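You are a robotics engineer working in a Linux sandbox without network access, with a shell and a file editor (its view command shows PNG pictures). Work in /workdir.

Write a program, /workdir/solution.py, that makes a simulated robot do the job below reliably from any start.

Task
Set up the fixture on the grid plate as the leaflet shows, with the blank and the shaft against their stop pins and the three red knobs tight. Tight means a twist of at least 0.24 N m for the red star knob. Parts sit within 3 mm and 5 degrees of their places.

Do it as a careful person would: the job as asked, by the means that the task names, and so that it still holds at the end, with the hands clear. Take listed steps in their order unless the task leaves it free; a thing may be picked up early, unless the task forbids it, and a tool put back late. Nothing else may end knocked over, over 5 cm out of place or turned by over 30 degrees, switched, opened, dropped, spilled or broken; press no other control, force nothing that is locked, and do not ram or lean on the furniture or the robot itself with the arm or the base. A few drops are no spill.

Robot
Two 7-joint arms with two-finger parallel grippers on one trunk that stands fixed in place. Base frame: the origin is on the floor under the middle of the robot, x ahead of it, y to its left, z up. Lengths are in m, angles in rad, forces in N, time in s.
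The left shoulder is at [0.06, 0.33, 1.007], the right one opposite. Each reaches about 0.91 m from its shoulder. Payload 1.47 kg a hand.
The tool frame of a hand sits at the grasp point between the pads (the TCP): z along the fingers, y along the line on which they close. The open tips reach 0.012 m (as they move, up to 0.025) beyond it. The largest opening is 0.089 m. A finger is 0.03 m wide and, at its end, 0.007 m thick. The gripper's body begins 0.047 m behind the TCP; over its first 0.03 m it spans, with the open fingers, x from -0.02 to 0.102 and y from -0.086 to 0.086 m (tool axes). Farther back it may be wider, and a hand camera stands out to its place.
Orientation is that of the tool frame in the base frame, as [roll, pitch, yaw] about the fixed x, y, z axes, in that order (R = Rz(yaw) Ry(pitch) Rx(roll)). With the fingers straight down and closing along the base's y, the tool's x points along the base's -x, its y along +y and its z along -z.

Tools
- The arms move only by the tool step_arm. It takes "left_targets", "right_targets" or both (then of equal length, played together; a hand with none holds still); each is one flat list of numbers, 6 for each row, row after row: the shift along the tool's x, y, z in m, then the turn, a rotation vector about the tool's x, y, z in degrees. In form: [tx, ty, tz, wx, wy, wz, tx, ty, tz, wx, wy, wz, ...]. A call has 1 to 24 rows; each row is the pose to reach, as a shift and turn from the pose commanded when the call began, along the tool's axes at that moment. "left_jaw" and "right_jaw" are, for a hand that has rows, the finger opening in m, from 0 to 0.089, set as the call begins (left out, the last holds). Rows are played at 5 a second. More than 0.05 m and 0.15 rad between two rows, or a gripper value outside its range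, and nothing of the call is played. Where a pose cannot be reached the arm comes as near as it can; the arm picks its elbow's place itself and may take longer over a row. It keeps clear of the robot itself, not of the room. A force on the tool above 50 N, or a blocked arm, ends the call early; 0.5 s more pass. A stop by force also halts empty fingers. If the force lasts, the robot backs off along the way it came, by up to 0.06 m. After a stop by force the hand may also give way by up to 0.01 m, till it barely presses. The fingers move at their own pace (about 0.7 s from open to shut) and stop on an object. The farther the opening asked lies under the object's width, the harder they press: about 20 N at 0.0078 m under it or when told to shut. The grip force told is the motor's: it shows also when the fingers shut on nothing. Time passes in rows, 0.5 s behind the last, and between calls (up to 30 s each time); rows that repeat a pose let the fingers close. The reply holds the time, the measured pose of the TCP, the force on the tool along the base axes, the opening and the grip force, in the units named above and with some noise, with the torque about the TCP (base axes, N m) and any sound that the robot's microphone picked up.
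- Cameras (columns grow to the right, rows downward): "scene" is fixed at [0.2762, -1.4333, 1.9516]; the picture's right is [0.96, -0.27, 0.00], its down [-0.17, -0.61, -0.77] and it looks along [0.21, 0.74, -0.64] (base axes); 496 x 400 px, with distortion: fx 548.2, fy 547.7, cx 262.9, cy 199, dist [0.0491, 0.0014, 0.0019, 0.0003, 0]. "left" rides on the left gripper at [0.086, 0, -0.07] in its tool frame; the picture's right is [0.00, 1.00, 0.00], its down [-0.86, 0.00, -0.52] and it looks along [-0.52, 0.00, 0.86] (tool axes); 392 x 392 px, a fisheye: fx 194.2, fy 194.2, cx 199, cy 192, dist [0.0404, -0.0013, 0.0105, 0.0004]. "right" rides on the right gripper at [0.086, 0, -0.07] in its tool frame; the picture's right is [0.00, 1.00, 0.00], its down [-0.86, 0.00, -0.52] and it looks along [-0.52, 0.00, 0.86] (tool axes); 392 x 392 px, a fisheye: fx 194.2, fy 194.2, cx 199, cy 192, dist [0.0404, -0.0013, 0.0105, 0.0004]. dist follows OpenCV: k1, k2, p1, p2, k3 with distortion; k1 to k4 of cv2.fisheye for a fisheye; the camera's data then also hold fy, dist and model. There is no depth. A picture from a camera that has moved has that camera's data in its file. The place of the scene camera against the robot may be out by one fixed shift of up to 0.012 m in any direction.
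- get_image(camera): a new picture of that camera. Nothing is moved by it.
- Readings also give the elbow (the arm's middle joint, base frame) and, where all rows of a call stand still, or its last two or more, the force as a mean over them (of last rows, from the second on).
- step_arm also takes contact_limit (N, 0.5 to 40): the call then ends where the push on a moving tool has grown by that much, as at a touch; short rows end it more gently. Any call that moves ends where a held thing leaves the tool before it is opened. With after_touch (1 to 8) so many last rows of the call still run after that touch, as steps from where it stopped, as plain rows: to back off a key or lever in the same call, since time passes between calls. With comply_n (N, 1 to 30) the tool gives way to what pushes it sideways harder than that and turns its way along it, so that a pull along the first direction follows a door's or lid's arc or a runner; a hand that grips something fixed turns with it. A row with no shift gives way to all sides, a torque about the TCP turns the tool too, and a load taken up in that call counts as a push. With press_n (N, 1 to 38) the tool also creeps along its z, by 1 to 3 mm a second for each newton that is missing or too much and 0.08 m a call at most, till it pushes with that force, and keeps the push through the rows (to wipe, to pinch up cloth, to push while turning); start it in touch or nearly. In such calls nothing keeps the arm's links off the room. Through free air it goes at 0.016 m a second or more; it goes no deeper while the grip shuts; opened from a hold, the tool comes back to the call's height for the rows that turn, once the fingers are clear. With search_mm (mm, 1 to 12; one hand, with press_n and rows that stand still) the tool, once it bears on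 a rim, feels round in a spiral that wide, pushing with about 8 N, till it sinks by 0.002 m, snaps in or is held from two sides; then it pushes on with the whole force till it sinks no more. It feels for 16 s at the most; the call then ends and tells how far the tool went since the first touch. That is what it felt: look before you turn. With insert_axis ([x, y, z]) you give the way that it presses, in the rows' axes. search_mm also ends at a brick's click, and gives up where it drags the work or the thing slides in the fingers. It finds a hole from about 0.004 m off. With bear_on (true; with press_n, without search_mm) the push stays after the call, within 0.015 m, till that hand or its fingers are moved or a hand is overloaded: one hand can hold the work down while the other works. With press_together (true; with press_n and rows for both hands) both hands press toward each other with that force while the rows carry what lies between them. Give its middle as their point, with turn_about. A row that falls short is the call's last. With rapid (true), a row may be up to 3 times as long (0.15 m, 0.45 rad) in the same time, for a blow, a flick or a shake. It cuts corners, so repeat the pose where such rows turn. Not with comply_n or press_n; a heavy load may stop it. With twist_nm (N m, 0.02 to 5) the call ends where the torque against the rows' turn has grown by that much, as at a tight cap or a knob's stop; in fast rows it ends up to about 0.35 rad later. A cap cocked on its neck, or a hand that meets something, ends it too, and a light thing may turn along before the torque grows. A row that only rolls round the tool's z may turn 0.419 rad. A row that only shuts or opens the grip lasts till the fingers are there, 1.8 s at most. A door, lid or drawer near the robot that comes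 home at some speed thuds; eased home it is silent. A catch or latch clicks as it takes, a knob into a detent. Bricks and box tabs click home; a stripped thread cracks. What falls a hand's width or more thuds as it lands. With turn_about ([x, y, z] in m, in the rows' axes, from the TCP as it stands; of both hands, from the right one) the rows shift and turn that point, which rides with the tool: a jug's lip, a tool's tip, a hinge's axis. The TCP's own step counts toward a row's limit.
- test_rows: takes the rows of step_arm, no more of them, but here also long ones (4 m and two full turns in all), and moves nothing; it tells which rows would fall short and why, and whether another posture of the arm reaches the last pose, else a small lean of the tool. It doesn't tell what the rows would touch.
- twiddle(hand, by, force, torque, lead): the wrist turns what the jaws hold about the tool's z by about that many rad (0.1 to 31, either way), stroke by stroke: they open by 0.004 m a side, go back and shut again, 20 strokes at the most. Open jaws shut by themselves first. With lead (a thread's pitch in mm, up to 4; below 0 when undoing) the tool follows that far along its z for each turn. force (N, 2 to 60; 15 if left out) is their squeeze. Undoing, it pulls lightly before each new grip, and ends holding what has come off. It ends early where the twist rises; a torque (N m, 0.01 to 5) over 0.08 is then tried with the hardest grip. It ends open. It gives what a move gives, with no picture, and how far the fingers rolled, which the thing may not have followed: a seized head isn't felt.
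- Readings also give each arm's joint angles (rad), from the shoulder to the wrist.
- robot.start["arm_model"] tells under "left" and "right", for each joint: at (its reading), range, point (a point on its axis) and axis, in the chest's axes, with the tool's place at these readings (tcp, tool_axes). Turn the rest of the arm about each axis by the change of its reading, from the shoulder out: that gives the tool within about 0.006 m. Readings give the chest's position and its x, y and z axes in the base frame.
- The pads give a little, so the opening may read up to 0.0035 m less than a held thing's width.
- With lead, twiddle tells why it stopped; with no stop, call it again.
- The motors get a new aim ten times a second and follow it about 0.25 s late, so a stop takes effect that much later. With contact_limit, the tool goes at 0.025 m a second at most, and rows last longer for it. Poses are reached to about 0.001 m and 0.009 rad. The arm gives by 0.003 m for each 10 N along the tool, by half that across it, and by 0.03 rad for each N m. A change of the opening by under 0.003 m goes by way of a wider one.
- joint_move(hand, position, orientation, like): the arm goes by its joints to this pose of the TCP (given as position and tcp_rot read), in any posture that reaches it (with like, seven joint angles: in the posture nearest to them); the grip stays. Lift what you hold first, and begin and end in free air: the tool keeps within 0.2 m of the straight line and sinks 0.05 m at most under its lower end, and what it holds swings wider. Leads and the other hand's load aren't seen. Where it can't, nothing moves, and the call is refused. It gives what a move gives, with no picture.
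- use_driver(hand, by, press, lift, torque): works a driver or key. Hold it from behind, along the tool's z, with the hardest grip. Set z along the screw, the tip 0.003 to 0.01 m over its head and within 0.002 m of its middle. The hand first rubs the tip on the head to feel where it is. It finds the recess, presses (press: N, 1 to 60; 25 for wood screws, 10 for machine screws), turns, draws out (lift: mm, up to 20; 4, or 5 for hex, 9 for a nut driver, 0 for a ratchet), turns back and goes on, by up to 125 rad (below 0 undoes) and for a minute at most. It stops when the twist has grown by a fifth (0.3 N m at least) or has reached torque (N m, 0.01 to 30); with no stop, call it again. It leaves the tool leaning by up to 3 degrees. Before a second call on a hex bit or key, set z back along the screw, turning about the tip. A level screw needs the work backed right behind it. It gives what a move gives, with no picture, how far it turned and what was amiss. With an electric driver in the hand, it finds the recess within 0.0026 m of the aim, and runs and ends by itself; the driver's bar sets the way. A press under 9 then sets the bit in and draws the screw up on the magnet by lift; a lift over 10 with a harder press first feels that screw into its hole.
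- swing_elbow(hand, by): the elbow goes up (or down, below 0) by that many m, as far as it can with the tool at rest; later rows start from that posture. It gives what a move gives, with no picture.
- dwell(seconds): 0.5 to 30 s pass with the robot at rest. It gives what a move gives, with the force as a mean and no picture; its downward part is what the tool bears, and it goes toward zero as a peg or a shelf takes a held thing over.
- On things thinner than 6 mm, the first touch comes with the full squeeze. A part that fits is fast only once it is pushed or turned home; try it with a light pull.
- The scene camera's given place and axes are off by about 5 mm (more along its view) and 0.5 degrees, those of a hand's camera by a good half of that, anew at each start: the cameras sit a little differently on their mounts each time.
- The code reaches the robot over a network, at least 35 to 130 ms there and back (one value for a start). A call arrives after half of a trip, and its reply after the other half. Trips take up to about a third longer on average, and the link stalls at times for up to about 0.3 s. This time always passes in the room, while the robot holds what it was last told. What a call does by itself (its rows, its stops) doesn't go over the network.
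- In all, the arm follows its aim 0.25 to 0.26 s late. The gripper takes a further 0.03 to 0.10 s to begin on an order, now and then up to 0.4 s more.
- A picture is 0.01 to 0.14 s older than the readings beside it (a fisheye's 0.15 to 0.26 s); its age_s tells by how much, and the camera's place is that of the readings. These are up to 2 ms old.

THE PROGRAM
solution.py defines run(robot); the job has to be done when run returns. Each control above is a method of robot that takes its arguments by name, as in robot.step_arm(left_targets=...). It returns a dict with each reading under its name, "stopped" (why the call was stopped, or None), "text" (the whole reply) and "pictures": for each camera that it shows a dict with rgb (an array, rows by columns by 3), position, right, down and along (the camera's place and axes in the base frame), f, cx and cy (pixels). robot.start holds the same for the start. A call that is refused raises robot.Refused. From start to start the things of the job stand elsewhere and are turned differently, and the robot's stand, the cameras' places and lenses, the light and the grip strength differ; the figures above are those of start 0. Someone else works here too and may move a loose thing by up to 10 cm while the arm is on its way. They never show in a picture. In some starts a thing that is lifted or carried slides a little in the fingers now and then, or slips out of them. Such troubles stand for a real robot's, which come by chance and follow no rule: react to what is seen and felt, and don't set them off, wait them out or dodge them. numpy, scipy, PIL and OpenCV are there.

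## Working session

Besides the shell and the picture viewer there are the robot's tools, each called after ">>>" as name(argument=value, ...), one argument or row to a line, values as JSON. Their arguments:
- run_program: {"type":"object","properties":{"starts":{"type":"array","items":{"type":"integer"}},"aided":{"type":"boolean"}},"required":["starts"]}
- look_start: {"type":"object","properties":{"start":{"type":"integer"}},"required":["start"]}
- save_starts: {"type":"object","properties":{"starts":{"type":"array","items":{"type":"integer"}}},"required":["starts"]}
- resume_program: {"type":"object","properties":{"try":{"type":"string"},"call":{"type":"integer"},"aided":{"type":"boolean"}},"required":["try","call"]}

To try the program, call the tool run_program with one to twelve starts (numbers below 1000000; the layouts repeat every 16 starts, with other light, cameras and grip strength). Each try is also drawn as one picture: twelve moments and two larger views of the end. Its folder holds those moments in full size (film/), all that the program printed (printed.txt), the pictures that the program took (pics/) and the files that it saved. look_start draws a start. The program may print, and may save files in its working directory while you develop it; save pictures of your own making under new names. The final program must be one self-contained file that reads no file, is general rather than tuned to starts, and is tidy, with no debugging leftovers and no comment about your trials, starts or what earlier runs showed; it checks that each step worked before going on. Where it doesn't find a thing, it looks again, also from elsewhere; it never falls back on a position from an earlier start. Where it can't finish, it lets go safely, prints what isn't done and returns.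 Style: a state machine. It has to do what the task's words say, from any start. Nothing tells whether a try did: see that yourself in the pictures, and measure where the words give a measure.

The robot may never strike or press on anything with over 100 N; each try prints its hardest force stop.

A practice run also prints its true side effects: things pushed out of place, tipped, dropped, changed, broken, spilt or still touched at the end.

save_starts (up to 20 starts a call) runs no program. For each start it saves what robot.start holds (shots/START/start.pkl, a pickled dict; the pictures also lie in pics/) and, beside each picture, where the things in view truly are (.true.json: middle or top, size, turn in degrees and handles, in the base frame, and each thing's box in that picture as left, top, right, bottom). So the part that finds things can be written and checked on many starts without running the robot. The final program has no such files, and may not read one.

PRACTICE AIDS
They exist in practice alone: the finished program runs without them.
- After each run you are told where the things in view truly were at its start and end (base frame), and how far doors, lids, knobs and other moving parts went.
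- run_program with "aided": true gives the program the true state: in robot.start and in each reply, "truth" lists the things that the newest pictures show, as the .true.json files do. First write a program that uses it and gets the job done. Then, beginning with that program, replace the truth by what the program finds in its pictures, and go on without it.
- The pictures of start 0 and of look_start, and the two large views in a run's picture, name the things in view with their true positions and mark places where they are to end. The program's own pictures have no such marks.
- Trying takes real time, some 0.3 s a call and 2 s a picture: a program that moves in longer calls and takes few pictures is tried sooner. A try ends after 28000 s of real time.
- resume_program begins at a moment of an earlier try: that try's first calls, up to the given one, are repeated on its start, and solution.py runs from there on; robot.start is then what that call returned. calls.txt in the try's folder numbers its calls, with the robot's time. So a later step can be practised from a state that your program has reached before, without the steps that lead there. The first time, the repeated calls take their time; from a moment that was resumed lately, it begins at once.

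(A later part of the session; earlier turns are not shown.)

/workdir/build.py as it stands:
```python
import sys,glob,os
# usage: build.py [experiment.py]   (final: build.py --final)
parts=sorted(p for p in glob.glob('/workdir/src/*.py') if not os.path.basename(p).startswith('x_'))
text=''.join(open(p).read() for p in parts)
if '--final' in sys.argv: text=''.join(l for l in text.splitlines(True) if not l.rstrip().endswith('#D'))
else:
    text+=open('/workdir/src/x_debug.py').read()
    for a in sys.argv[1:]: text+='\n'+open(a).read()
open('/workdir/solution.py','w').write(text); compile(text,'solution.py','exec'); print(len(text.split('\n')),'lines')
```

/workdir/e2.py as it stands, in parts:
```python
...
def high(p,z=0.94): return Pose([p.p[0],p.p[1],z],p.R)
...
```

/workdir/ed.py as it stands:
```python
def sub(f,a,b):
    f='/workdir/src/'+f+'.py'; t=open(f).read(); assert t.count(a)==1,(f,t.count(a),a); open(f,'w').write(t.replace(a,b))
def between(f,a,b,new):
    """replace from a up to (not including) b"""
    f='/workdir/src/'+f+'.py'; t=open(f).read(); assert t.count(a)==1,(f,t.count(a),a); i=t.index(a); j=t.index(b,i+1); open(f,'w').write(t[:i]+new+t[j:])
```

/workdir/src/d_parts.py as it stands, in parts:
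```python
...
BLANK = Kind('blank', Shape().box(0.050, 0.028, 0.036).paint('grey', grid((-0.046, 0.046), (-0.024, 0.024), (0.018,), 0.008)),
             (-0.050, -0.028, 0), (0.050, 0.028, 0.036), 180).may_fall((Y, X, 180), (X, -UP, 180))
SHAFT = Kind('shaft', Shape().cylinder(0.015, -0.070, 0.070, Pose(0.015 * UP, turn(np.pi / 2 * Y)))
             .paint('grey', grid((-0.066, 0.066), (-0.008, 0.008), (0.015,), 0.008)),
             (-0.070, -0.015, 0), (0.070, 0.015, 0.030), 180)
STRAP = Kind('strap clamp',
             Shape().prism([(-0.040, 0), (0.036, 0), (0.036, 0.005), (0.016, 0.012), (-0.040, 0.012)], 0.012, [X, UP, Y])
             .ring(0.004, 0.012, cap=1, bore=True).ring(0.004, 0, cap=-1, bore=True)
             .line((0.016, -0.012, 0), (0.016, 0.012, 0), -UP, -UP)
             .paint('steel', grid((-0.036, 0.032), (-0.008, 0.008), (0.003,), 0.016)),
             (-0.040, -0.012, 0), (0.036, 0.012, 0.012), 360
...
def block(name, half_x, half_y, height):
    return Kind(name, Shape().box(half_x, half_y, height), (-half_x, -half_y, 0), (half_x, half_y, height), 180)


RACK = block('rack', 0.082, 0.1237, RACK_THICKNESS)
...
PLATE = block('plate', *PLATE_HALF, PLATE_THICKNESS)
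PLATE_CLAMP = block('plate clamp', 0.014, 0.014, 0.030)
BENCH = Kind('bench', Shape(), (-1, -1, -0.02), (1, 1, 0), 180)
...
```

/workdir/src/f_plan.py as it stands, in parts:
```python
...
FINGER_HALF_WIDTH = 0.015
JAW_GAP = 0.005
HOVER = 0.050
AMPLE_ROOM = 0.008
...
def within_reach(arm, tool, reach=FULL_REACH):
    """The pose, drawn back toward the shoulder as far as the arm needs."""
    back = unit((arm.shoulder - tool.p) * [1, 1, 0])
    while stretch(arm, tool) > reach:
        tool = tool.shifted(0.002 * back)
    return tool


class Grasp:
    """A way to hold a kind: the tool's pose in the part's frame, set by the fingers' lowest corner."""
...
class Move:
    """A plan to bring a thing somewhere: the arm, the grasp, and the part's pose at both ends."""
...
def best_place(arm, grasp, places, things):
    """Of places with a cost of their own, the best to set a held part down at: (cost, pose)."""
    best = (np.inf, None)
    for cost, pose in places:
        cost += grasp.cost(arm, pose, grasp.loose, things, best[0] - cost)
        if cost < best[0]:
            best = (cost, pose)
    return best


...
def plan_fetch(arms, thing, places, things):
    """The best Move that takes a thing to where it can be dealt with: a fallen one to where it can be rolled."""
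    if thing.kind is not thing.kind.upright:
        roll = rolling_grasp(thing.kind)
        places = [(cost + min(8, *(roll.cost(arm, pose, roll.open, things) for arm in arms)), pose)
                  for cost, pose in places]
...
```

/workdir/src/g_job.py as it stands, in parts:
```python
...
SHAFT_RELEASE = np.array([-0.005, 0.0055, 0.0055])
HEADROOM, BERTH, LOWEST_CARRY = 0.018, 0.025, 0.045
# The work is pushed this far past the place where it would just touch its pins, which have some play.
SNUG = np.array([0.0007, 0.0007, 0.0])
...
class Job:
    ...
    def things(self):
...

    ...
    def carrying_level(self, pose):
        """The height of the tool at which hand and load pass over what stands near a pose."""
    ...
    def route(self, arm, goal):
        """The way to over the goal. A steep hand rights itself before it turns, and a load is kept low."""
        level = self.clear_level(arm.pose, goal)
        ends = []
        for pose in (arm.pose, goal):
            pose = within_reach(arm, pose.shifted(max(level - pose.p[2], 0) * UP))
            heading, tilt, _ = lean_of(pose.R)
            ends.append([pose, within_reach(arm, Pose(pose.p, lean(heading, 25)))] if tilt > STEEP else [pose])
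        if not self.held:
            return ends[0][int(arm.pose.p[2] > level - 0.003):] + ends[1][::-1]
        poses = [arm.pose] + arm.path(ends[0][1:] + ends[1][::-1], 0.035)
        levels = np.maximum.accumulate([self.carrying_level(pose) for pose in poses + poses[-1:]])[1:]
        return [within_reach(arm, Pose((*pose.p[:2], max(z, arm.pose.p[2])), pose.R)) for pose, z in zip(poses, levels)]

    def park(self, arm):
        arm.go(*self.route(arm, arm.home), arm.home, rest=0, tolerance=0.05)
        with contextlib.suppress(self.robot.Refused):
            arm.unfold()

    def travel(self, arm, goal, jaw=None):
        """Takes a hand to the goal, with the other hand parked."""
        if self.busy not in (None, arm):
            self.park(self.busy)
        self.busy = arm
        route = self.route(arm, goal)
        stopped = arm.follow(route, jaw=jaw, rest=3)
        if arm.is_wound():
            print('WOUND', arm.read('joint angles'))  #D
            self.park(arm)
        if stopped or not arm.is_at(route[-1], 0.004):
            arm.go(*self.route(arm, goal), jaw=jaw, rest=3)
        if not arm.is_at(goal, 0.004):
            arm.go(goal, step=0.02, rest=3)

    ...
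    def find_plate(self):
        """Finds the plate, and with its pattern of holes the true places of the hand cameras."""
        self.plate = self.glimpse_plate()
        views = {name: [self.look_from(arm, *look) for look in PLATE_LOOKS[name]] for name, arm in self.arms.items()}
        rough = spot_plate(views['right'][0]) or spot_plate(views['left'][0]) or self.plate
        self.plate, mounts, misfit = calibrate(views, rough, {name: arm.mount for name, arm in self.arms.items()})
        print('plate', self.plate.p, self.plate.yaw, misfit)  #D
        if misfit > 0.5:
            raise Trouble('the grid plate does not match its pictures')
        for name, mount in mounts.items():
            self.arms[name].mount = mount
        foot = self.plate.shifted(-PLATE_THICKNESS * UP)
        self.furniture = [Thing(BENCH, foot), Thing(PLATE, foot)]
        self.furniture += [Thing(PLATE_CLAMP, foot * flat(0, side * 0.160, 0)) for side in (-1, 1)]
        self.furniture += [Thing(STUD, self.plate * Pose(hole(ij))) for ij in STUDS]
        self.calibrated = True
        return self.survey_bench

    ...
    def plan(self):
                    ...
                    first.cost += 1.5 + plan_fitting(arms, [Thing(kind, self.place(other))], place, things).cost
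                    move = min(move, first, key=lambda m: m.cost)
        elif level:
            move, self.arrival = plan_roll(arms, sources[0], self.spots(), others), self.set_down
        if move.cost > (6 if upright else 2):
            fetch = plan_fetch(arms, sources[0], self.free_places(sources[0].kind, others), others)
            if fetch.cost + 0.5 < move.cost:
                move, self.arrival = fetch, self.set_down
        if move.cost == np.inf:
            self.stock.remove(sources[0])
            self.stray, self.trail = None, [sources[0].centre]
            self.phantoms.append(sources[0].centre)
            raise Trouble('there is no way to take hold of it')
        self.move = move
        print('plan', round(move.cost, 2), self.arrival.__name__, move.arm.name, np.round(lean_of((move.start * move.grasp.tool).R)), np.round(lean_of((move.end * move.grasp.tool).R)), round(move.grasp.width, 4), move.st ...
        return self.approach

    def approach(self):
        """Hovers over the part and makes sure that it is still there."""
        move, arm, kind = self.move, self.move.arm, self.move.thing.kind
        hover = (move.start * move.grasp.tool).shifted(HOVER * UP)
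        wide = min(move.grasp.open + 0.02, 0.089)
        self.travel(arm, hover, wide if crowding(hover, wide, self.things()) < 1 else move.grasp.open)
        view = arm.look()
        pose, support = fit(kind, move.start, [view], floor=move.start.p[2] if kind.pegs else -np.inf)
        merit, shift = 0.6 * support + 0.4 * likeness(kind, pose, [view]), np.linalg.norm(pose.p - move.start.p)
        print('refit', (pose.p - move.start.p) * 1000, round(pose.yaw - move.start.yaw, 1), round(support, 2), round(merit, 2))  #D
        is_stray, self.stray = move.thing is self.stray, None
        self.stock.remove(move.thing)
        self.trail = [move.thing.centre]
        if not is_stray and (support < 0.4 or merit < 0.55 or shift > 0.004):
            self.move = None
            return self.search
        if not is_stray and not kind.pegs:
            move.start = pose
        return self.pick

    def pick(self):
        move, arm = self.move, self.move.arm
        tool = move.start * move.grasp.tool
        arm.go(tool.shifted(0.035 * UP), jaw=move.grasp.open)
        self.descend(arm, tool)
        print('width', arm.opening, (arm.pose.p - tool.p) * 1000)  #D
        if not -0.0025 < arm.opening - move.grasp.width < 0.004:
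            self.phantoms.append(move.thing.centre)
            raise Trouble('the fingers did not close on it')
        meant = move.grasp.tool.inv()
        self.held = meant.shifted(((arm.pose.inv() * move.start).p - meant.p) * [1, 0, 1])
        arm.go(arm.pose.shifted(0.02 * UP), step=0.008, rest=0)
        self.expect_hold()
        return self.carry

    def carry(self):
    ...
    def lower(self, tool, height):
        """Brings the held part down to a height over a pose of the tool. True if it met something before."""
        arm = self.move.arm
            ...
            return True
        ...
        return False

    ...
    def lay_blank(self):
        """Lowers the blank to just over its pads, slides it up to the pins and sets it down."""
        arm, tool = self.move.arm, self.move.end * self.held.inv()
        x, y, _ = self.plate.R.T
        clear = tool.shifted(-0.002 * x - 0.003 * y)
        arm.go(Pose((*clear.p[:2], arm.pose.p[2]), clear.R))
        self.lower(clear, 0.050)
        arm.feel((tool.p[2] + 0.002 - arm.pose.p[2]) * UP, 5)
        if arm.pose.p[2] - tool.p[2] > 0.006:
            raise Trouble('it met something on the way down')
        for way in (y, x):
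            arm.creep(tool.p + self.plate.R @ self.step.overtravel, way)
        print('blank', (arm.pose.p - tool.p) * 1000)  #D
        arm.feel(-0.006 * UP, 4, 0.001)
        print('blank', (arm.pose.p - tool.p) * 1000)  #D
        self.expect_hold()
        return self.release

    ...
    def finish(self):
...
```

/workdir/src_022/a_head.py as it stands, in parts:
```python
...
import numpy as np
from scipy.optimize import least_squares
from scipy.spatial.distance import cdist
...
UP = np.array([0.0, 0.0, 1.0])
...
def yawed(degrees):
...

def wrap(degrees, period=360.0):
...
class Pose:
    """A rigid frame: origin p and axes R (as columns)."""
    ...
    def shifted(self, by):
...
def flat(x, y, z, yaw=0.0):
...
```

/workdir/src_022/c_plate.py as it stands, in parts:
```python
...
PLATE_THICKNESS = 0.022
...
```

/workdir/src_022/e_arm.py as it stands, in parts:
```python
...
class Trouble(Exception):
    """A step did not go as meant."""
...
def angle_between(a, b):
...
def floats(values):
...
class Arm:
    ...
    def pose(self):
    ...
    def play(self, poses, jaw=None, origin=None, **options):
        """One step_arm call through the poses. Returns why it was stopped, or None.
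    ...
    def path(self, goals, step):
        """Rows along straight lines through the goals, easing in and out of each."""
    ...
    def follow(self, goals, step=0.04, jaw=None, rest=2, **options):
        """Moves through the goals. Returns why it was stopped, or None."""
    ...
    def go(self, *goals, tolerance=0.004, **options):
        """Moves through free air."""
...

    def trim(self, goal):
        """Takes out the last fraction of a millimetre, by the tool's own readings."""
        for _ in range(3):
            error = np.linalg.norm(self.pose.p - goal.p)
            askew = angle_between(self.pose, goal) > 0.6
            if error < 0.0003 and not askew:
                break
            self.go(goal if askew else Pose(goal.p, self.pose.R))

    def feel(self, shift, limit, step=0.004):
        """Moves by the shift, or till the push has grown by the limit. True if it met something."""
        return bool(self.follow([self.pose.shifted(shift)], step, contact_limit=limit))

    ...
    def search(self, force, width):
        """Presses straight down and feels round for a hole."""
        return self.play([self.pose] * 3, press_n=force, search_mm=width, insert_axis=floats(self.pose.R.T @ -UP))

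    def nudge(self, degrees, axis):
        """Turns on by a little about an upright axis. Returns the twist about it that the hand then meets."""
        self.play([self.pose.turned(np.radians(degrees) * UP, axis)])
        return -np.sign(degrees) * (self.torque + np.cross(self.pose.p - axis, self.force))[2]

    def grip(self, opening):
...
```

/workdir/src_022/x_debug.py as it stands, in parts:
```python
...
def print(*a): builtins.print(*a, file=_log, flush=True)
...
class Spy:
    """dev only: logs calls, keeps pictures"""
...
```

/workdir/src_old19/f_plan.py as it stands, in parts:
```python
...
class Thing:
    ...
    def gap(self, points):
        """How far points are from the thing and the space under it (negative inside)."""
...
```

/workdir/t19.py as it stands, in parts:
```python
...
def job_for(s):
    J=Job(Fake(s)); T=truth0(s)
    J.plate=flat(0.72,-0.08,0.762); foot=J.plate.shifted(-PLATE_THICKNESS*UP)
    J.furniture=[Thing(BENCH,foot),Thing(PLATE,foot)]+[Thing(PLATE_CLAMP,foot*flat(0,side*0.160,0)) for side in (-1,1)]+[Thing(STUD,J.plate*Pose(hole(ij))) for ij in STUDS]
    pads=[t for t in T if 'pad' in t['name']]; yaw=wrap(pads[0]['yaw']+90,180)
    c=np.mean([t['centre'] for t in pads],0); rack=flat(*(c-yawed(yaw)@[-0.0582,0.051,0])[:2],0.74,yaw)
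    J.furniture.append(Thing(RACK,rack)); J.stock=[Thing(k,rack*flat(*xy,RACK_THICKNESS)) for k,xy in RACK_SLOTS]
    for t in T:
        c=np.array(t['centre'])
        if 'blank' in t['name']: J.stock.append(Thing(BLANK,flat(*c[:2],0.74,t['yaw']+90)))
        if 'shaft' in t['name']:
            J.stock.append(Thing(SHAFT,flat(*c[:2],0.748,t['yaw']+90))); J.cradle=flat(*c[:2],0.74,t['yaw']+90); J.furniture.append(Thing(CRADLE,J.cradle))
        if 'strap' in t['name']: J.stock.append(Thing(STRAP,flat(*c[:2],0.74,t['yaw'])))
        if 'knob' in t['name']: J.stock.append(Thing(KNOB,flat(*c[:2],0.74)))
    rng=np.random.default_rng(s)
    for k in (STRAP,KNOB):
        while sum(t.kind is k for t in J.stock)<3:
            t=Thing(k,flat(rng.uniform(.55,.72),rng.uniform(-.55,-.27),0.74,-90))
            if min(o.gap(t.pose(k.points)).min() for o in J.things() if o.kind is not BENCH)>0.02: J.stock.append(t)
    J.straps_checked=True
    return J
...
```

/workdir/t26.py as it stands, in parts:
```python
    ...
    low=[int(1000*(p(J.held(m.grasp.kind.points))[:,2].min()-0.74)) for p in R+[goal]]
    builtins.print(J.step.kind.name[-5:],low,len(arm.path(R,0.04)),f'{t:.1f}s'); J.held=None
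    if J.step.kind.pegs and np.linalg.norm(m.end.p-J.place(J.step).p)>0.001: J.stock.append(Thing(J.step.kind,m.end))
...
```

```bash
cd /workdir && cp -r src src_023 && cat > /tmp/p1.py <<'EOF'
from ed import *
sub('d_parts',"PLATE_CLAMP = block('plate clamp', 0.014, 0.014, 0.030)","PLATE_CLAMP = block('plate clamp', 0.012, 0.011, 0.013)")
sub('g_job',"foot * flat(0, side * 0.160, 0)","foot * flat(0, side * 0.1555, 0)")
# trim
between('e_arm','    def trim(self, goal):','    def feel(','''    def trim(self, goal):
        """Takes out the last fraction of a millimetre, by the tool's own readings. Height matters least."""
        for tolerance in np.linspace(0.00025, 0.0006, 7):
            error = np.linalg.norm((self.pose.p - goal.p) * [1, 1, 0.3])
            askew = angle_between(self.pose, goal) > 0.7
            if error < tolerance and not askew:
                break
            self.go(goal if askew else Pose(goal.p, self.pose.R))

''')
sub('e_arm','''        return self.play([self.pose] * 3, press_n=force, search_mm=width, insert_axis=floats(self.pose.R.T @ -UP))
''','''        self.play([self.pose] * 3, press_n=force, search_mm=width, insert_axis=floats(self.pose.R.T @ -UP))

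    def wipe(self, shift, force):
        """Presses straight down while moving by the shift."""
        rows = [self.pose] * 3 + self.path([self.pose.shifted(shift)], 0.004)
        self.play(rows + rows[-1:], press_n=force, insert_axis=floats(self.pose.R.T @ -UP))
''')
# drag planner
open('/workdir/src/f_plan.py','a').write('''

def plan_drag(arms, thing, things):
    """The best Move that slides a hemmed-in thing, under pressing fingertips, to where it has more room."""
    kind, points = thing.kind, thing.pose(thing.kind.points[::3])
    walls = [other for other in things if other.top > points[:, 2].min() + 0.003]
    floors = [other for other in things if other not in walls]

    def room(shift):
        return min(wall.gap(points + shift).min() for wall in walls)

    def is_borne(shift):
        return [floor.gap((thing.centre * [1, 1, 0] + shift)[None])[0] < 0 for floor in floors]

    shifts = []
    for heading, length in itertools.product(range(0, 360, 15), (0.025, 0.04, 0.06)):
        shift = length * yawed(heading) @ X
        rooms = [room(share * shift) for share in np.linspace(0, 1, 7)]
        if min(rooms) > min(rooms[0], 0.002) - 0.001 and rooms[-1] > rooms[0] + 0.004:
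            shifts.append((6 * max(1 - rooms[-1] / 0.025, 0) + 20 * length + 3 * (is_borne(shift) != is_borne(0)), shift))
    best = Move()
    for arm, heading, tilt in itertools.product(arms, (0, 180, 90, 270), (0, 15, 30, 45)):
        corner = [0 if tilt else -FINGER_HALF_WIDTH, 0, kind.high[2] - 0.001]
        grasp = Grasp(kind, heading, tilt, corner, STRADDLE, gap=0)
        press_cost = tilt / 45 + 3 * (heading in (90, 270)) + grasp.cost(arm, thing.pose, STRADDLE, things)
        cost, end = best_place(arm, grasp, [(cost + press_cost, thing.pose.shifted(s)) for cost, s in shifts], things)
        if cost < best.cost:
            best = Move(cost, arm, grasp, thing, thing.pose, end)
    return best
''')
sub('f_plan',"JAW_GAP = 0.005\n","JAW_GAP, STRADDLE = 0.005, 0.010\n")
sub('f_plan','''    for cost, pose in places:
        cost += grasp.cost(arm, pose, grasp.loose, things, best[0] - cost)
        if cost < best[0]:
''','''    for cost, pose in places:
        if cost < best[0]:
            cost += grasp.cost(arm, pose, grasp.loose, things, best[0] - cost)
        if cost < best[0]:
''')
sub('g_job','''        if move.cost == np.inf:
            self.stock.remove(sources[0])
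''','''        if move.cost > 14:
            drag = plan_drag(arms, sources[0], others)
            if drag.cost + 10 < move.cost:
                move, self.arrival = drag, self.drag
        if move.cost == np.inf:
            self.stock.remove(sources[0])
''')
sub('g_job','''            move.start = pose
        return self.pick
''','''            move.start = pose
        return self.drag if self.arrival == self.drag else self.pick

    def drag(self):
        """Sets the fingertips on a part that they cannot get round, and slides it to where they can."""
        move, arm = self.move, self.move.arm
        tool = move.start * move.grasp.tool
        arm.go(tool.shifted(0.035 * UP), jaw=move.grasp.width)
        arm.follow([tool.shifted(-0.008 * UP)], step=0.005, contact_limit=3)
        print('touch', (arm.pose.p - tool.p) * 1000)  #D
        if abs(arm.pose.p[2] - tool.p[2]) > 0.006:
            arm.snags.append(tool)
            raise Trouble('the fingers did not come down on it')
        arm.wipe(move.end.p - move.start.p, 7)
        arm.feel(HOVER * UP, 15, 0.005)
        self.move, self.trail = None, [move.end(move.thing.kind.middle * UP)]
        return self.search
''')
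# carry
sub('g_job',"HEADROOM, BERTH, LOWEST_CARRY = 0.018, 0.025, 0.045\n","HEADROOM, BERTH, LOWEST_CARRY = 0.016, 0.014, 0.045\nFREE_STEP, LADEN_STEP = 0.04, 0.016\n")
between('g_job',"        poses = [arm.pose] + arm.path(ends[0][1:]","    def park(",'''        poses = [arm.pose] + arm.path(ends[0][1:] + ends[1][::-1], 0.012)
        rows = np.arange(len(poses))
        ramps = 0.010 * np.maximum(np.abs(rows[:, None] - rows) - 1, 0)
        levels = np.max([self.carrying_level(pose) for pose in poses] - ramps, axis=1)
        levels[0] = max(levels[0], arm.pose.p[2])
        return [within_reach(arm, Pose((*pose.p[:2], z), pose.R)) for pose, z in zip(poses, levels)]

''')
sub('g_job','''        route = self.route(arm, goal)
        stopped = arm.follow(route, jaw=jaw, rest=3)
''','''        route, step = self.route(arm, goal), LADEN_STEP if self.held else FREE_STEP
        stopped = arm.follow(route, step, jaw, rest=3)
''')
sub('g_job',"            arm.go(*self.route(arm, goal), jaw=jaw, rest=3)\n","            arm.go(*self.route(arm, goal), step=step, jaw=jaw, rest=3)\n")
# blank
sub('g_job','''        arm.go(arm.pose.shifted(0.02 * UP), step=0.008, rest=0)
''','''        if (self.arrival == self.lay_blank and np.linalg.norm(move.start.p - move.end.p) < 0.008
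                and angle_between(move.start, move.end) < 8):
            return self.lay_blank
        arm.go(arm.pose.shifted(0.02 * UP), step=0.008, rest=0)
''')
sub('g_job','''        self.lower(clear, 0.050)
        arm.feel((tool.p[2] + 0.002 - arm.pose.p[2]) * UP, 5)
        if arm.pose.p[2] - tool.p[2] > 0.006:
''','''        if arm.pose.p[2] - tool.p[2] > 0.006 and not self.lower(clear, 0.030):
            arm.feel((tool.p[2] + 0.002 - arm.pose.p[2]) * UP, 4)
        if arm.pose.p[2] - tool.p[2] > 0.010:
''')
EOF
PYTHONPATH=$PYTHONPATH:/workdir python3 /tmp/p1.py && sed -i 's/side\*0.160/side*0.1555/; s/s\*0.16,/s*0.1555,/' t18.py t19.py && sed -i 's/len(arm.path(R,0.04))/len(arm.path(R,0.016))/' t26.py && python3 t26.py 3
```

```text
t pad [45, 54, 64, 74, 84, 84, 84, 84, 84, 84, 84, 84, 84, 74, 64, 64, 54, 50, 45, 51, 61, 71, 81, 83, 83, 83] 26 0.2s
t pad [45, 45, 54, 64, 74, 84, 84, 84, 84, 84, 84, 84, 84, 84, 84, 84, 84, 74, 64, 54, 45, 45, 51, 51, 51, 51, 47, 45, 45, 45, 45] 31 0.2s
t pad [45, 45, 45, 45, 46, 56, 66, 74, 84, 84, 84, 84, 84, 84, 84, 84, 84, 84, 84, 84, 84, 84, 74, 70, 65, 75, 85, 92, 92, 92, 92, 88] 32 0.2s
p pin [44, 54, 58, 58, 58, 58, 58, 58, 56, 46, 45, 44, 50, 50, 50, 50, 50, 50, 50, 50, 50, 45, 45, 45, 45, 45, 45, 45, 45, 44, 44] 31 0.2s
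p pin [45, 45, 54, 64, 74, 84, 84, 84, 84, 84, 84, 74, 64, 54, 46, 56, 66, 76, 86, 96, 106, 106, 106, 106, 106, 96, 73] 27 0.2s
p pin [45, 54, 64, 64, 64, 64, 64, 64, 64, 64, 64, 64, 64, 64, 64, 64, 64, 64, 64, 64, 64, 64, 54, 45, 45, 50, 50, 50] 28 0.2s
p pin [64, 74, 84, 84, 84, 84, 84, 84, 84, 84, 84, 84, 74, 66, 66, 64, 54, 46, 45, 45, 45, 50, 50, 50] 26 0.2s
 post [45, 48, 50, 54, 64, 64, 64, 64, 64, 64, 64, 64, 64, 54, 45, 45, 50, 60, 70, 76, 76, 76, 76, 67, 64] 25 0.2s
 post [45, 45, 45, 45, 46, 56, 66, 66, 66, 66, 76, 76, 76, 76, 68, 58, 50, 56, 66, 76, 86, 96, 106, 106, 106, 106, 106, 106, 96, 64] 30 0.2s
 post [45, 45, 45, 45, 45, 45, 45, 45, 45, 45, 46, 56, 66, 76, 76, 76, 76, 76, 76, 76] 20 0.2s
block [44, 44, 45, 45, 45, 45, 54, 54, 54, 54, 54, 54, 54, 54, 54, 54, 54, 52, 54, 57, 67, 77, 79, 79, 79, 77, 74] 27 0.2s
block [96, 106, 106, 106, 106, 106, 106, 106, 106, 106, 96, 69] 16 0.1s
block [44, 45, 45, 45, 45, 45, 45, 45, 45, 45, 45, 45, 45, 46, 56, 66, 66, 66, 66, 66, 56, 66, 66, 65, 56, 54, 50, 51, 57, 67, 77, 79, 79, 79, 77, 74] 36 0.3s
shaft [45, 45, 45, 45, 45, 45, 45, 45, 45, 45, 48, 52, 51, 51, 51, 51, 52, 51, 52, 52, 51, 50, 45, 45, 50, 60, 70, 80, 80, 90, 100, 100, 105, 105, 105, 105, 105, 105, 100, 100] 40 0.3s
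blank [45, 45, 45, 45, 45, 45, 45, 45, 46, 56, 66, 76, 86, 86, 96, 106, 106, 106, 106, 106, 106, 106, 106, 106, 106, 96, 86, 96, 106, 106, 106, 106, 106, 106, 106] 36 0.3s
clamp [45, 45, 45, 45, 45, 45, 45, 45, 46, 56, 66, 76, 86, 86, 86, 86, 86, 86, 86, 86, 86, 86, 86, 86, 86, 86, 86, 86, 96, 106, 106, 106, 106, 106, 106, 106] 37 0.2s
clamp [45, 45, 45, 45, 45, 45, 45, 45, 45, 45, 45, 45, 45, 45, 45, 45, 45, 45, 45, 45, 45, 46, 56, 66, 76, 86, 96, 106, 106, 106, 106, 106, 106, 106, 106] 36 0.3s
clamp [45, 45, 45, 45, 45, 45, 45, 45, 45, 45, 54, 64, 74, 84, 86, 86, 86, 96, 98, 98, 98, 88, 86, 87, 97, 106, 106, 106, 106, 106, 106] 32 0.2s
 knob [45, 45, 45, 45, 45, 45, 45, 45, 45, 45, 45, 45, 45, 45, 50, 60, 70, 80, 90, 98, 98, 98, 106, 106, 106, 106, 106, 106, 98, 98, 98, 90, 81, 86, 90, 98, 106, 106, 106, 106, 106] 42 0.3s
 knob [45, 45, 45, 45, 45, 45, 45, 45, 45, 45, 45, 45, 45, 45, 45, 45, 45, 45, 45, 45, 45, 45, 48, 58, 68, 78, 88, 98, 98, 98, 101, 106, 106, 106, 106, 106] 37 0.3s
 knob [45, 45, 45, 45, 45, 45, 45, 45, 45, 45, 45, 45, 45, 53, 63, 73, 83, 93, 95, 105, 115, 115, 115, 115, 115, 115, 108, 98, 88, 86, 86, 93, 98, 106, 106, 106, 106, 106] 39 0.3s
```

```bash
cd /workdir && for s in 100 103 104 106 107 108 109; do echo "== $s"; grep "left the tool\|^FOUND\|^plan\|Trouble" runs/023_start$s/log.txt | grep -B1 -A5 "left the tool" | grep -v "slipped" | sed 's/\[ */[/g; s/  */ /g; s/F\[.*STOP/STOP/; s/: the held.*//' | cut -c1-140; done
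```

```text
== 100
plan 0.17 insert left [-0. 20. 0.] [-10. 20. 0.] 0.024 [0.6101 0.3131 0.76 ] [0.7497 0.0097 0.762 ]
 #48 98.5 step l n16 [0.6403, 0.2396, 0.8674] [-2.9, 19.8, -0.2] STOP 7
FOUND rest pad 0 [0.6139 0.3201 0.7718] -4 34 0.91
plan 0.33 set_down left [21. -10. -23.] [-45. 15. 0.] 0.024 [0.6125 0.3171 0.7669] [0.5597 -0.0803 0.752 ]
FOUND rest pad 0 [0.5601 -0.0803 0.76 ] 0 12 0.91
plan 0.24 set_down right [31. 12. -1.] [30. -0. 0.] 0.024 [0.5612 -0.0797 0.7542] [0.5597 -0.0803 0.752 ]
--
plan 0.8 insert left [-10. 8. 0.] [-10. 8. 0.] 0.024 [0.6186 0.2628 0.76 ] [0.6897 0.0097 0.762 ]
 #181 313.7 step l n13 [0.6689, 0.0725, 0.8754] [-10.2, 8.2, -0.1] STOP 9
FOUND rest pad 0 [0.6225 0.2055 0.7712] -4 38 0.87
plan 0.83 set_down left [-92. -6. 23.] [-45. 25. -0.] 0.024 [0.6247 0.2085 0.7665] [0.5597 -0.0803 0.752 ]
FOUND rest pad 0 [0.5589 -0.0799 0.76 ] 1 11 0.9
plan 0.24 set_down right [31. 11. -2.] [30. -0. 0.] 0.024 [0.56 -0.0795 0.7541] [0.5597 -0.0803 0.752 ]
== 103
plan 0.47 insert left [0. 35. -0.] [-70. 35. 0.] 0.016 [0.7359 0.3904 0.7597] [0.6897 0.0404 0.7617]
 #171 323.4 step l n16 [0.7299, 0.3845, 0.8412] [-0.7, 35.7, 0.1] STOP 3
FOUND stop pin 0 [0.7366 0.39 0.7737] 0 0 0.85
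plan 0.47 insert left [10. 35. 0.] [-70. 35. 0.] 0.016 [0.7366 0.39 0.7597] [0.6897 0.0404 0.7617]
plan 1.0 insert left [-10. 40. -0.] [0. 40. 0.] 0.018 [0.7104 0.2395 0.7597] [0.8098 0.0107 0.7617]
plan 0.71 insert right [40. 40. -0.] [80. 40. 0.] 0.018 [0.7019 0.1893 0.7597] [0.7202 -0.1696 0.7617]
== 104
plan 0.18 insert right [35. 25. 0.] [20. 25. 0.] 0.016 [0.6548 0.1699 0.76 ] [0.8093 -0.1101 0.762 ]
 #109 218.3 step r n17 [0.7391, 0.011, 0.8956] [26.7, 25.1, -0.4] STOP 11
FOUND stop pin 1 [0.7282 0.1598 0.7479] -54 0 0.8
plan 1.68 set_down left [-54. 15. 0.] [-15. 15. 0.] 0.016 [0.7282 0.1598 0.74 ] [0.5593 -0.0801 0.74 ]
FOUND stop pin 1 [0.5585 -0.0809 0.7479] -15 0 0.84
plan 0.18 set_down right [-15. 66. -0.] [0. -24. 0.] 0.016 [0.5585 -0.0809 0.74 ] [0.5514 -0.0801 0.766 ]
--
plan 3.24 lay_shaft right [31. 45. 0.] [-0. 45. -0.] 0.03 [0.8624 -0.4006 0.748 ] [0.7263 -0.1046 0.7857]
 #493 910.5 step r n16 [0.7872, -0.2562, 0.8412] [15.5, 45.6, 0.5] STOP 9
FOUND shaft 0 [0.8308 -0.3311 0.755 ] 7 0 0.95
Trouble with the shaft at row 0, column -1: there is no way to take hold of it.
FOUND shaft 0 [0.8306 -0.3313 0.755 ] 7 0 0.85
Trouble with the shaft at row 0, column -1: there is no way to take hold of it.
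== 106
plan 0.48 insert left [0. 35. 0.] [-70. 35. 0.] 0.016 [0.6755 0.3735 0.76 ] [0.7492 0.0403 0.762 ]
 #177 324.0 step l n15 [0.6677, 0.3691, 0.8543] [-0.8, 35.2, -0.1] STOP 3
FOUND stop pin 0 [0.6758 0.3733 0.774 ] 0 0 0.85
plan 0.48 insert left [0. 35. 0.] [-70. 35. 0.] 0.016 [0.6758 0.3733 0.76 ] [0.7492 0.0403 0.762 ]
plan 0.47 insert left [-4. 35. 0.] [-70. 35. 0.] 0.016 [0.6892 0.3245 0.76 ] [0.6892 0.0403 0.762 ]
plan 1.0 insert left [-4. 40. 0.] [-0. 40. -0.] 0.018 [0.7033 0.2755 0.76 ] [0.8092 0.0103 0.762 ]
--
plan 0.01 insert left [-4. -0. 0.] [-20. -0. 0.] 0.018 [0.7174 0.2264 0.76 ] [0.6292 0.0104 0.762 ]
 #282 520.5 step l n15 [0.6269, 0.0117, 0.9024] [-20.2, 0.1, -0.0] STOP 14
Trouble with the heel post at row -3, column 3: it is nowhere to be seen.
Trouble with the heel post at row -3, column 3: it is nowhere to be seen.
Trouble with the heel post at row -3, column 3: it is nowhere to be seen.
== 107
plan 4.27 insert left [-12. 35. -0.] [-0. 35. 0.] 0.076 [0.7573 0.165 0.7599] [0.6897 -0.1103 0.7619]
 #259 496.3 step l n15 [0.7162, 0.0201, 0.8475] [-5.9, 34.9, -0.5] STOP 8
FOUND vee block 1 [0.7273 0.1533 0.7699] -10 0 0.93
plan 1.86 set_down right [-10. 66. -0.] [0. -24. 0.] 0.076 [0.7273 0.1533 0.7599] [0.5497 -0.0802 0.7659]
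 #292 554.1 step r n21 [0.6101, -0.0181, 0.8922] [-3.2, -8.3, 0.1] STOP 17
FOUND vee block 1 [0.6565 0.083 0.7499] 96 0 0.76
Trouble with the vee block at row 1, column -1: there is no way to take hold of it.
FOUND vee block 1 [0.6565 0.0832 0.7499] 96 0 0.7
Trouble with the vee block at row 1, column -1: there is no way to take hold of it.
== 108
plan 0.48 insert left [-4. 35. 0.] [-70. 35. 0.] 0.016 [0.7192 0.3111 0.76 ] [0.7501 0.0394 0.762 ]
 #144 273.3 step l n15 [0.7221, 0.2263, 0.8762] [-25.1, 35.2, 0.2] STOP 7
FOUND stop pin 1 [0.715 0.2829 0.7679] 85 0 0.79
plan 1.92 set_down left [85. -0. 0.] [-15. -0. 0.] 0.016 [0.715 0.2829 0.76 ] [0.5599 -0.0803 0.74 ]
FOUND stop pin 1 [0.561 -0.0811 0.7479] -15 0 0.81
plan 0.18 set_down right [-15. 66. -0.] [0. -24. 0.] 0.016 [0.561 -0.0811 0.74 ] [0.552 -0.0803 0.766 ]
--
plan 0.01 insert left [-4. -0. 0.] [-20. -0. 0.] 0.018 [0.7157 0.2602 0.76 ] [0.6301 0.0096 0.762 ]
 #318 573.5 step l n15 [0.6291, 0.0104, 0.9043] [-20.0, 0.1, -0.5] STOP 15
FOUND heel post 1 [0.6462 0.0857 0.7565] -91 27 0.7
plan 0.95 set_down left [-91. 27. -0.] [-75. -0. 0.] 0.018 [0.6461 0.0816 0.7485] [0.56 -0.0203 0.74 ]
FOUND heel post 1 [0.5617 -0.021 0.749 ] -75 0 0.87
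plan 0.6 set_down left [-75. 66. -0.] [-120. -24. 0.] 0.018 [0.5617 -0.021 0.74 ] [0.5644 -0.0725 0.776 ]
== 109
plan 0.4 insert right [56. 35. 0.] [50. 35. 0.] 0.024 [0.6113 0.2704 0.7595] [0.7203 -0.0205 0.7615]
 #69 142.4 step r n15 [0.6104, 0.2653, 0.8409] [56.1, 35.6, 0.2] STOP 2
FOUND rest pad 0 [0.6118 0.2701 0.767 ] 0 9 0.92
plan 0.35 set_down left [-0. 24. 0.] [-45. 15. 0.] 0.024 [0.6128 0.2701 0.7611] [0.5603 -0.0804 0.7515]
FOUND rest pad 0 [0.5577 -0.0781 0.7575] 0 0 0.85
plan 0.07 insert right [30. 15. 0.] [20. 15. 0.] 0.024 [0.5577 -0.0781 0.7515] [0.7203 -0.0205 0.7615]
```

```bash
cd /workdir && cat > /tmp/p2.py <<'EOF'
from ed import *
sub('g_job',"        levels = np.max([self.carrying_level(pose) for pose in poses] - ramps, axis=1)\n",
"        levels = grey_closing(np.max([self.carrying_level(pose) for pose in poses] - ramps, axis=1), 7)\n")
sub('a_head',"from scipy.optimize","from scipy.ndimage import grey_closing\nfrom scipy.optimize")
EOF
PYTHONPATH=$PYTHONPATH:/workdir python3 /tmp/p2.py && python3 t26.py 3 | head -5 && cat > e9.py <<'EOF'
# dev: drag experiments
class TestJob(Job):
    def until(s, state, stop):
        while state and state.__name__ not in stop:
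            print('==', state.__name__, s.step); s.robot.tag = state.__name__
            try: state = state()
            except (Trouble, s.robot.Refused) as e:
                print('Trouble', e); builtins.print('!', str(e)[:30]); s.step.tries += 1
                if s.step.tries > 12: return None
                state = s.recover
        return state
    def choose(s):
        s.move = None
        if not any(t.kind is RACK for t in s.furniture): return s.survey_rack
        return s.plan
    def forced(s, thing, shift, tilt_min=0):
        others = [t for t in s.things() if t is not thing]; best = Move(); kind = thing.kind
        for arm, heading, tilt in itertools.product(s.arms.values(), (0, 180), (0, 15, 30, 45)):
            if tilt < tilt_min: continue
            g = Grasp(kind, heading, tilt, [0 if tilt else -FINGER_HALF_WIDTH, 0, kind.high[2] - 0.001], STRADDLE, gap=0)
            c = tilt / 45 + g.cost(arm, thing.pose, STRADDLE, others) + g.cost(arm, thing.pose.shifted(shift), STRADDLE, others)
            if c < best.cost: best = Move(c, arm, g, thing, thing.pose, thing.pose.shifted(shift))
        if best.grasp is None: builtins.print('no press', kind.name); return
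        s.move, s.arrival = best, s.drag; c0 = thing.centre
        s.until(s.approach, ['plan'])
        t = s.stray
        builtins.print(kind.name[-5:], 'tilt', best.grasp.tilt, 'asked', np.round(shift[:2] * 1000), 'got', t and np.round((t.centre - c0)[:2] * 1000), t and round(wrap(t.pose.yaw - thing.pose.yaw, 180)))
    def run(s):
        s.until(s.unfold, ['plan']); v = int(abs(s.robot.start['left_position'][0]) * 1e6) % 2
        for kind in (STRAP, BLANK):
            s.step = next(st for st in s.steps if st.kind is kind); s.stray = None
            thing = next(t for t in s.stock if t.kind is kind); pts = thing.pose(kind.points)
            others = [t for t in s.things() if t is not thing and t.kind is not BENCH]
            shift = max((0.035 * yawed(h) @ X for h in range(-90, 91, 30)), key=lambda d: min(min(o.gap(pts + k * d).min() for o in others) for k in (0.5, 1)))
            s.forced(thing, shift)
        s.step = next(st for st in s.steps if st.kind is SHAFT); s.stray = None
        thing = next(t for t in s.stock if t.kind is SHAFT); others = [t for t in s.things() if t is not thing]
        front = SCENE(s)
        places = [(0, s.plate * flat(-0.165, 0.0, -PLATE_THICKNESS, yaw)) for yaw in (90, -90)] if front else [(0, s.plate * flat(0.03, 0.215, -PLATE_THICKNESS, yaw)) for yaw in (0, 180)]
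        places += [(3, s.plate * flat(-0.165, 0.0, -PLATE_THICKNESS, yaw)) for yaw in (90, -90)]
        s.move, s.arrival = plan_fetch(s.arms.values(), thing, places, others), s.set_down
        if s.move.grasp is None: builtins.print('no fetch'); return
        s.until(s.approach, ['plan']); t = s.stray
        builtins.print('shaft at', np.round(t.centre, 3), round(t.pose.yaw))
        s.forced(t, np.array([0.034, 0, 0]) if t.centre[0] < 0.6 else np.array([0, -0.032, 0]), 30 * v)
        for _ in range(4):
            st = s.until(s.plan, ['approach'])
            if st is None: break
            builtins.print('plan', s.arrival.__name__, round(s.move.cost, 1), s.move.grasp.tilt, np.round((s.move.end.p - s.move.start.p) * 1000))
            if s.arrival == s.lay_shaft: break
            s.until(s.approach, ['plan']); builtins.print('now', s.stray and np.round(s.stray.centre, 3))
        s.finish()
def SCENE(s): return int(abs(s.robot.start['left_position'][1]) * 1e4) % 2
def run(robot):
    try: TestJob(Spy(robot)).run()
    except Exception:
        import traceback; print(traceback.format_exc()); builtins.print(traceback.format_exc()[-400:])
EOF
python3 build.py e9.py
```

```text
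t pad [74, 74, 74, 74, 84, 84, 84, 84, 84, 84, 84, 84, 84, 74, 64, 64, 64, 64, 64, 64, 64, 71, 81, 83, 83, 83] 28 0.2s
t pad [64, 64, 64, 64, 74, 84, 84, 84, 84, 84, 84, 84, 84, 84, 84, 84, 84, 74, 64, 54, 51, 51, 51, 51, 51, 51, 47, 47, 47, 47, 45] 33 0.2s
t pad [45, 45, 45, 45, 46, 56, 66, 74, 84, 84, 84, 84, 84, 84, 84, 84, 84, 84, 84, 84, 84, 84, 84, 84, 84, 84, 85, 92, 92, 92, 92, 88] 32 0.2s
p pin [58, 58, 58, 58, 58, 58, 58, 58, 56, 50, 50, 50, 50, 50, 50, 50, 50, 50, 50, 50, 50, 45, 45, 45, 45, 45, 45, 45, 45, 45, 44] 32 0.2s
p pin [64, 64, 64, 64, 74, 84, 84, 84, 84, 84, 84, 76, 76, 76, 76, 76, 76, 76, 86, 96, 106, 106, 106, 106, 106, 106, 73] 29 0.2s
2061 lines
```

```bash
cd /workdir && cat > /tmp/p2.py <<'EOF'
from ed import *
sub('g_job',"        levels = grey_closing(np.max([self.carrying_level(pose) for pose in poses] - ramps, axis=1), 7)\n","        levels = np.max([self.carrying_level(pose) for pose in poses] - ramps, axis=1)\n")
sub('a_head',"from scipy.ndimage import grey_closing\nfrom scipy.optimize","from scipy.optimize")
EOF
PYTHONPATH=$PYTHONPATH:/workdir python3 /tmp/p2.py && python3 build.py e9.py
```

```text
2060 lines
```

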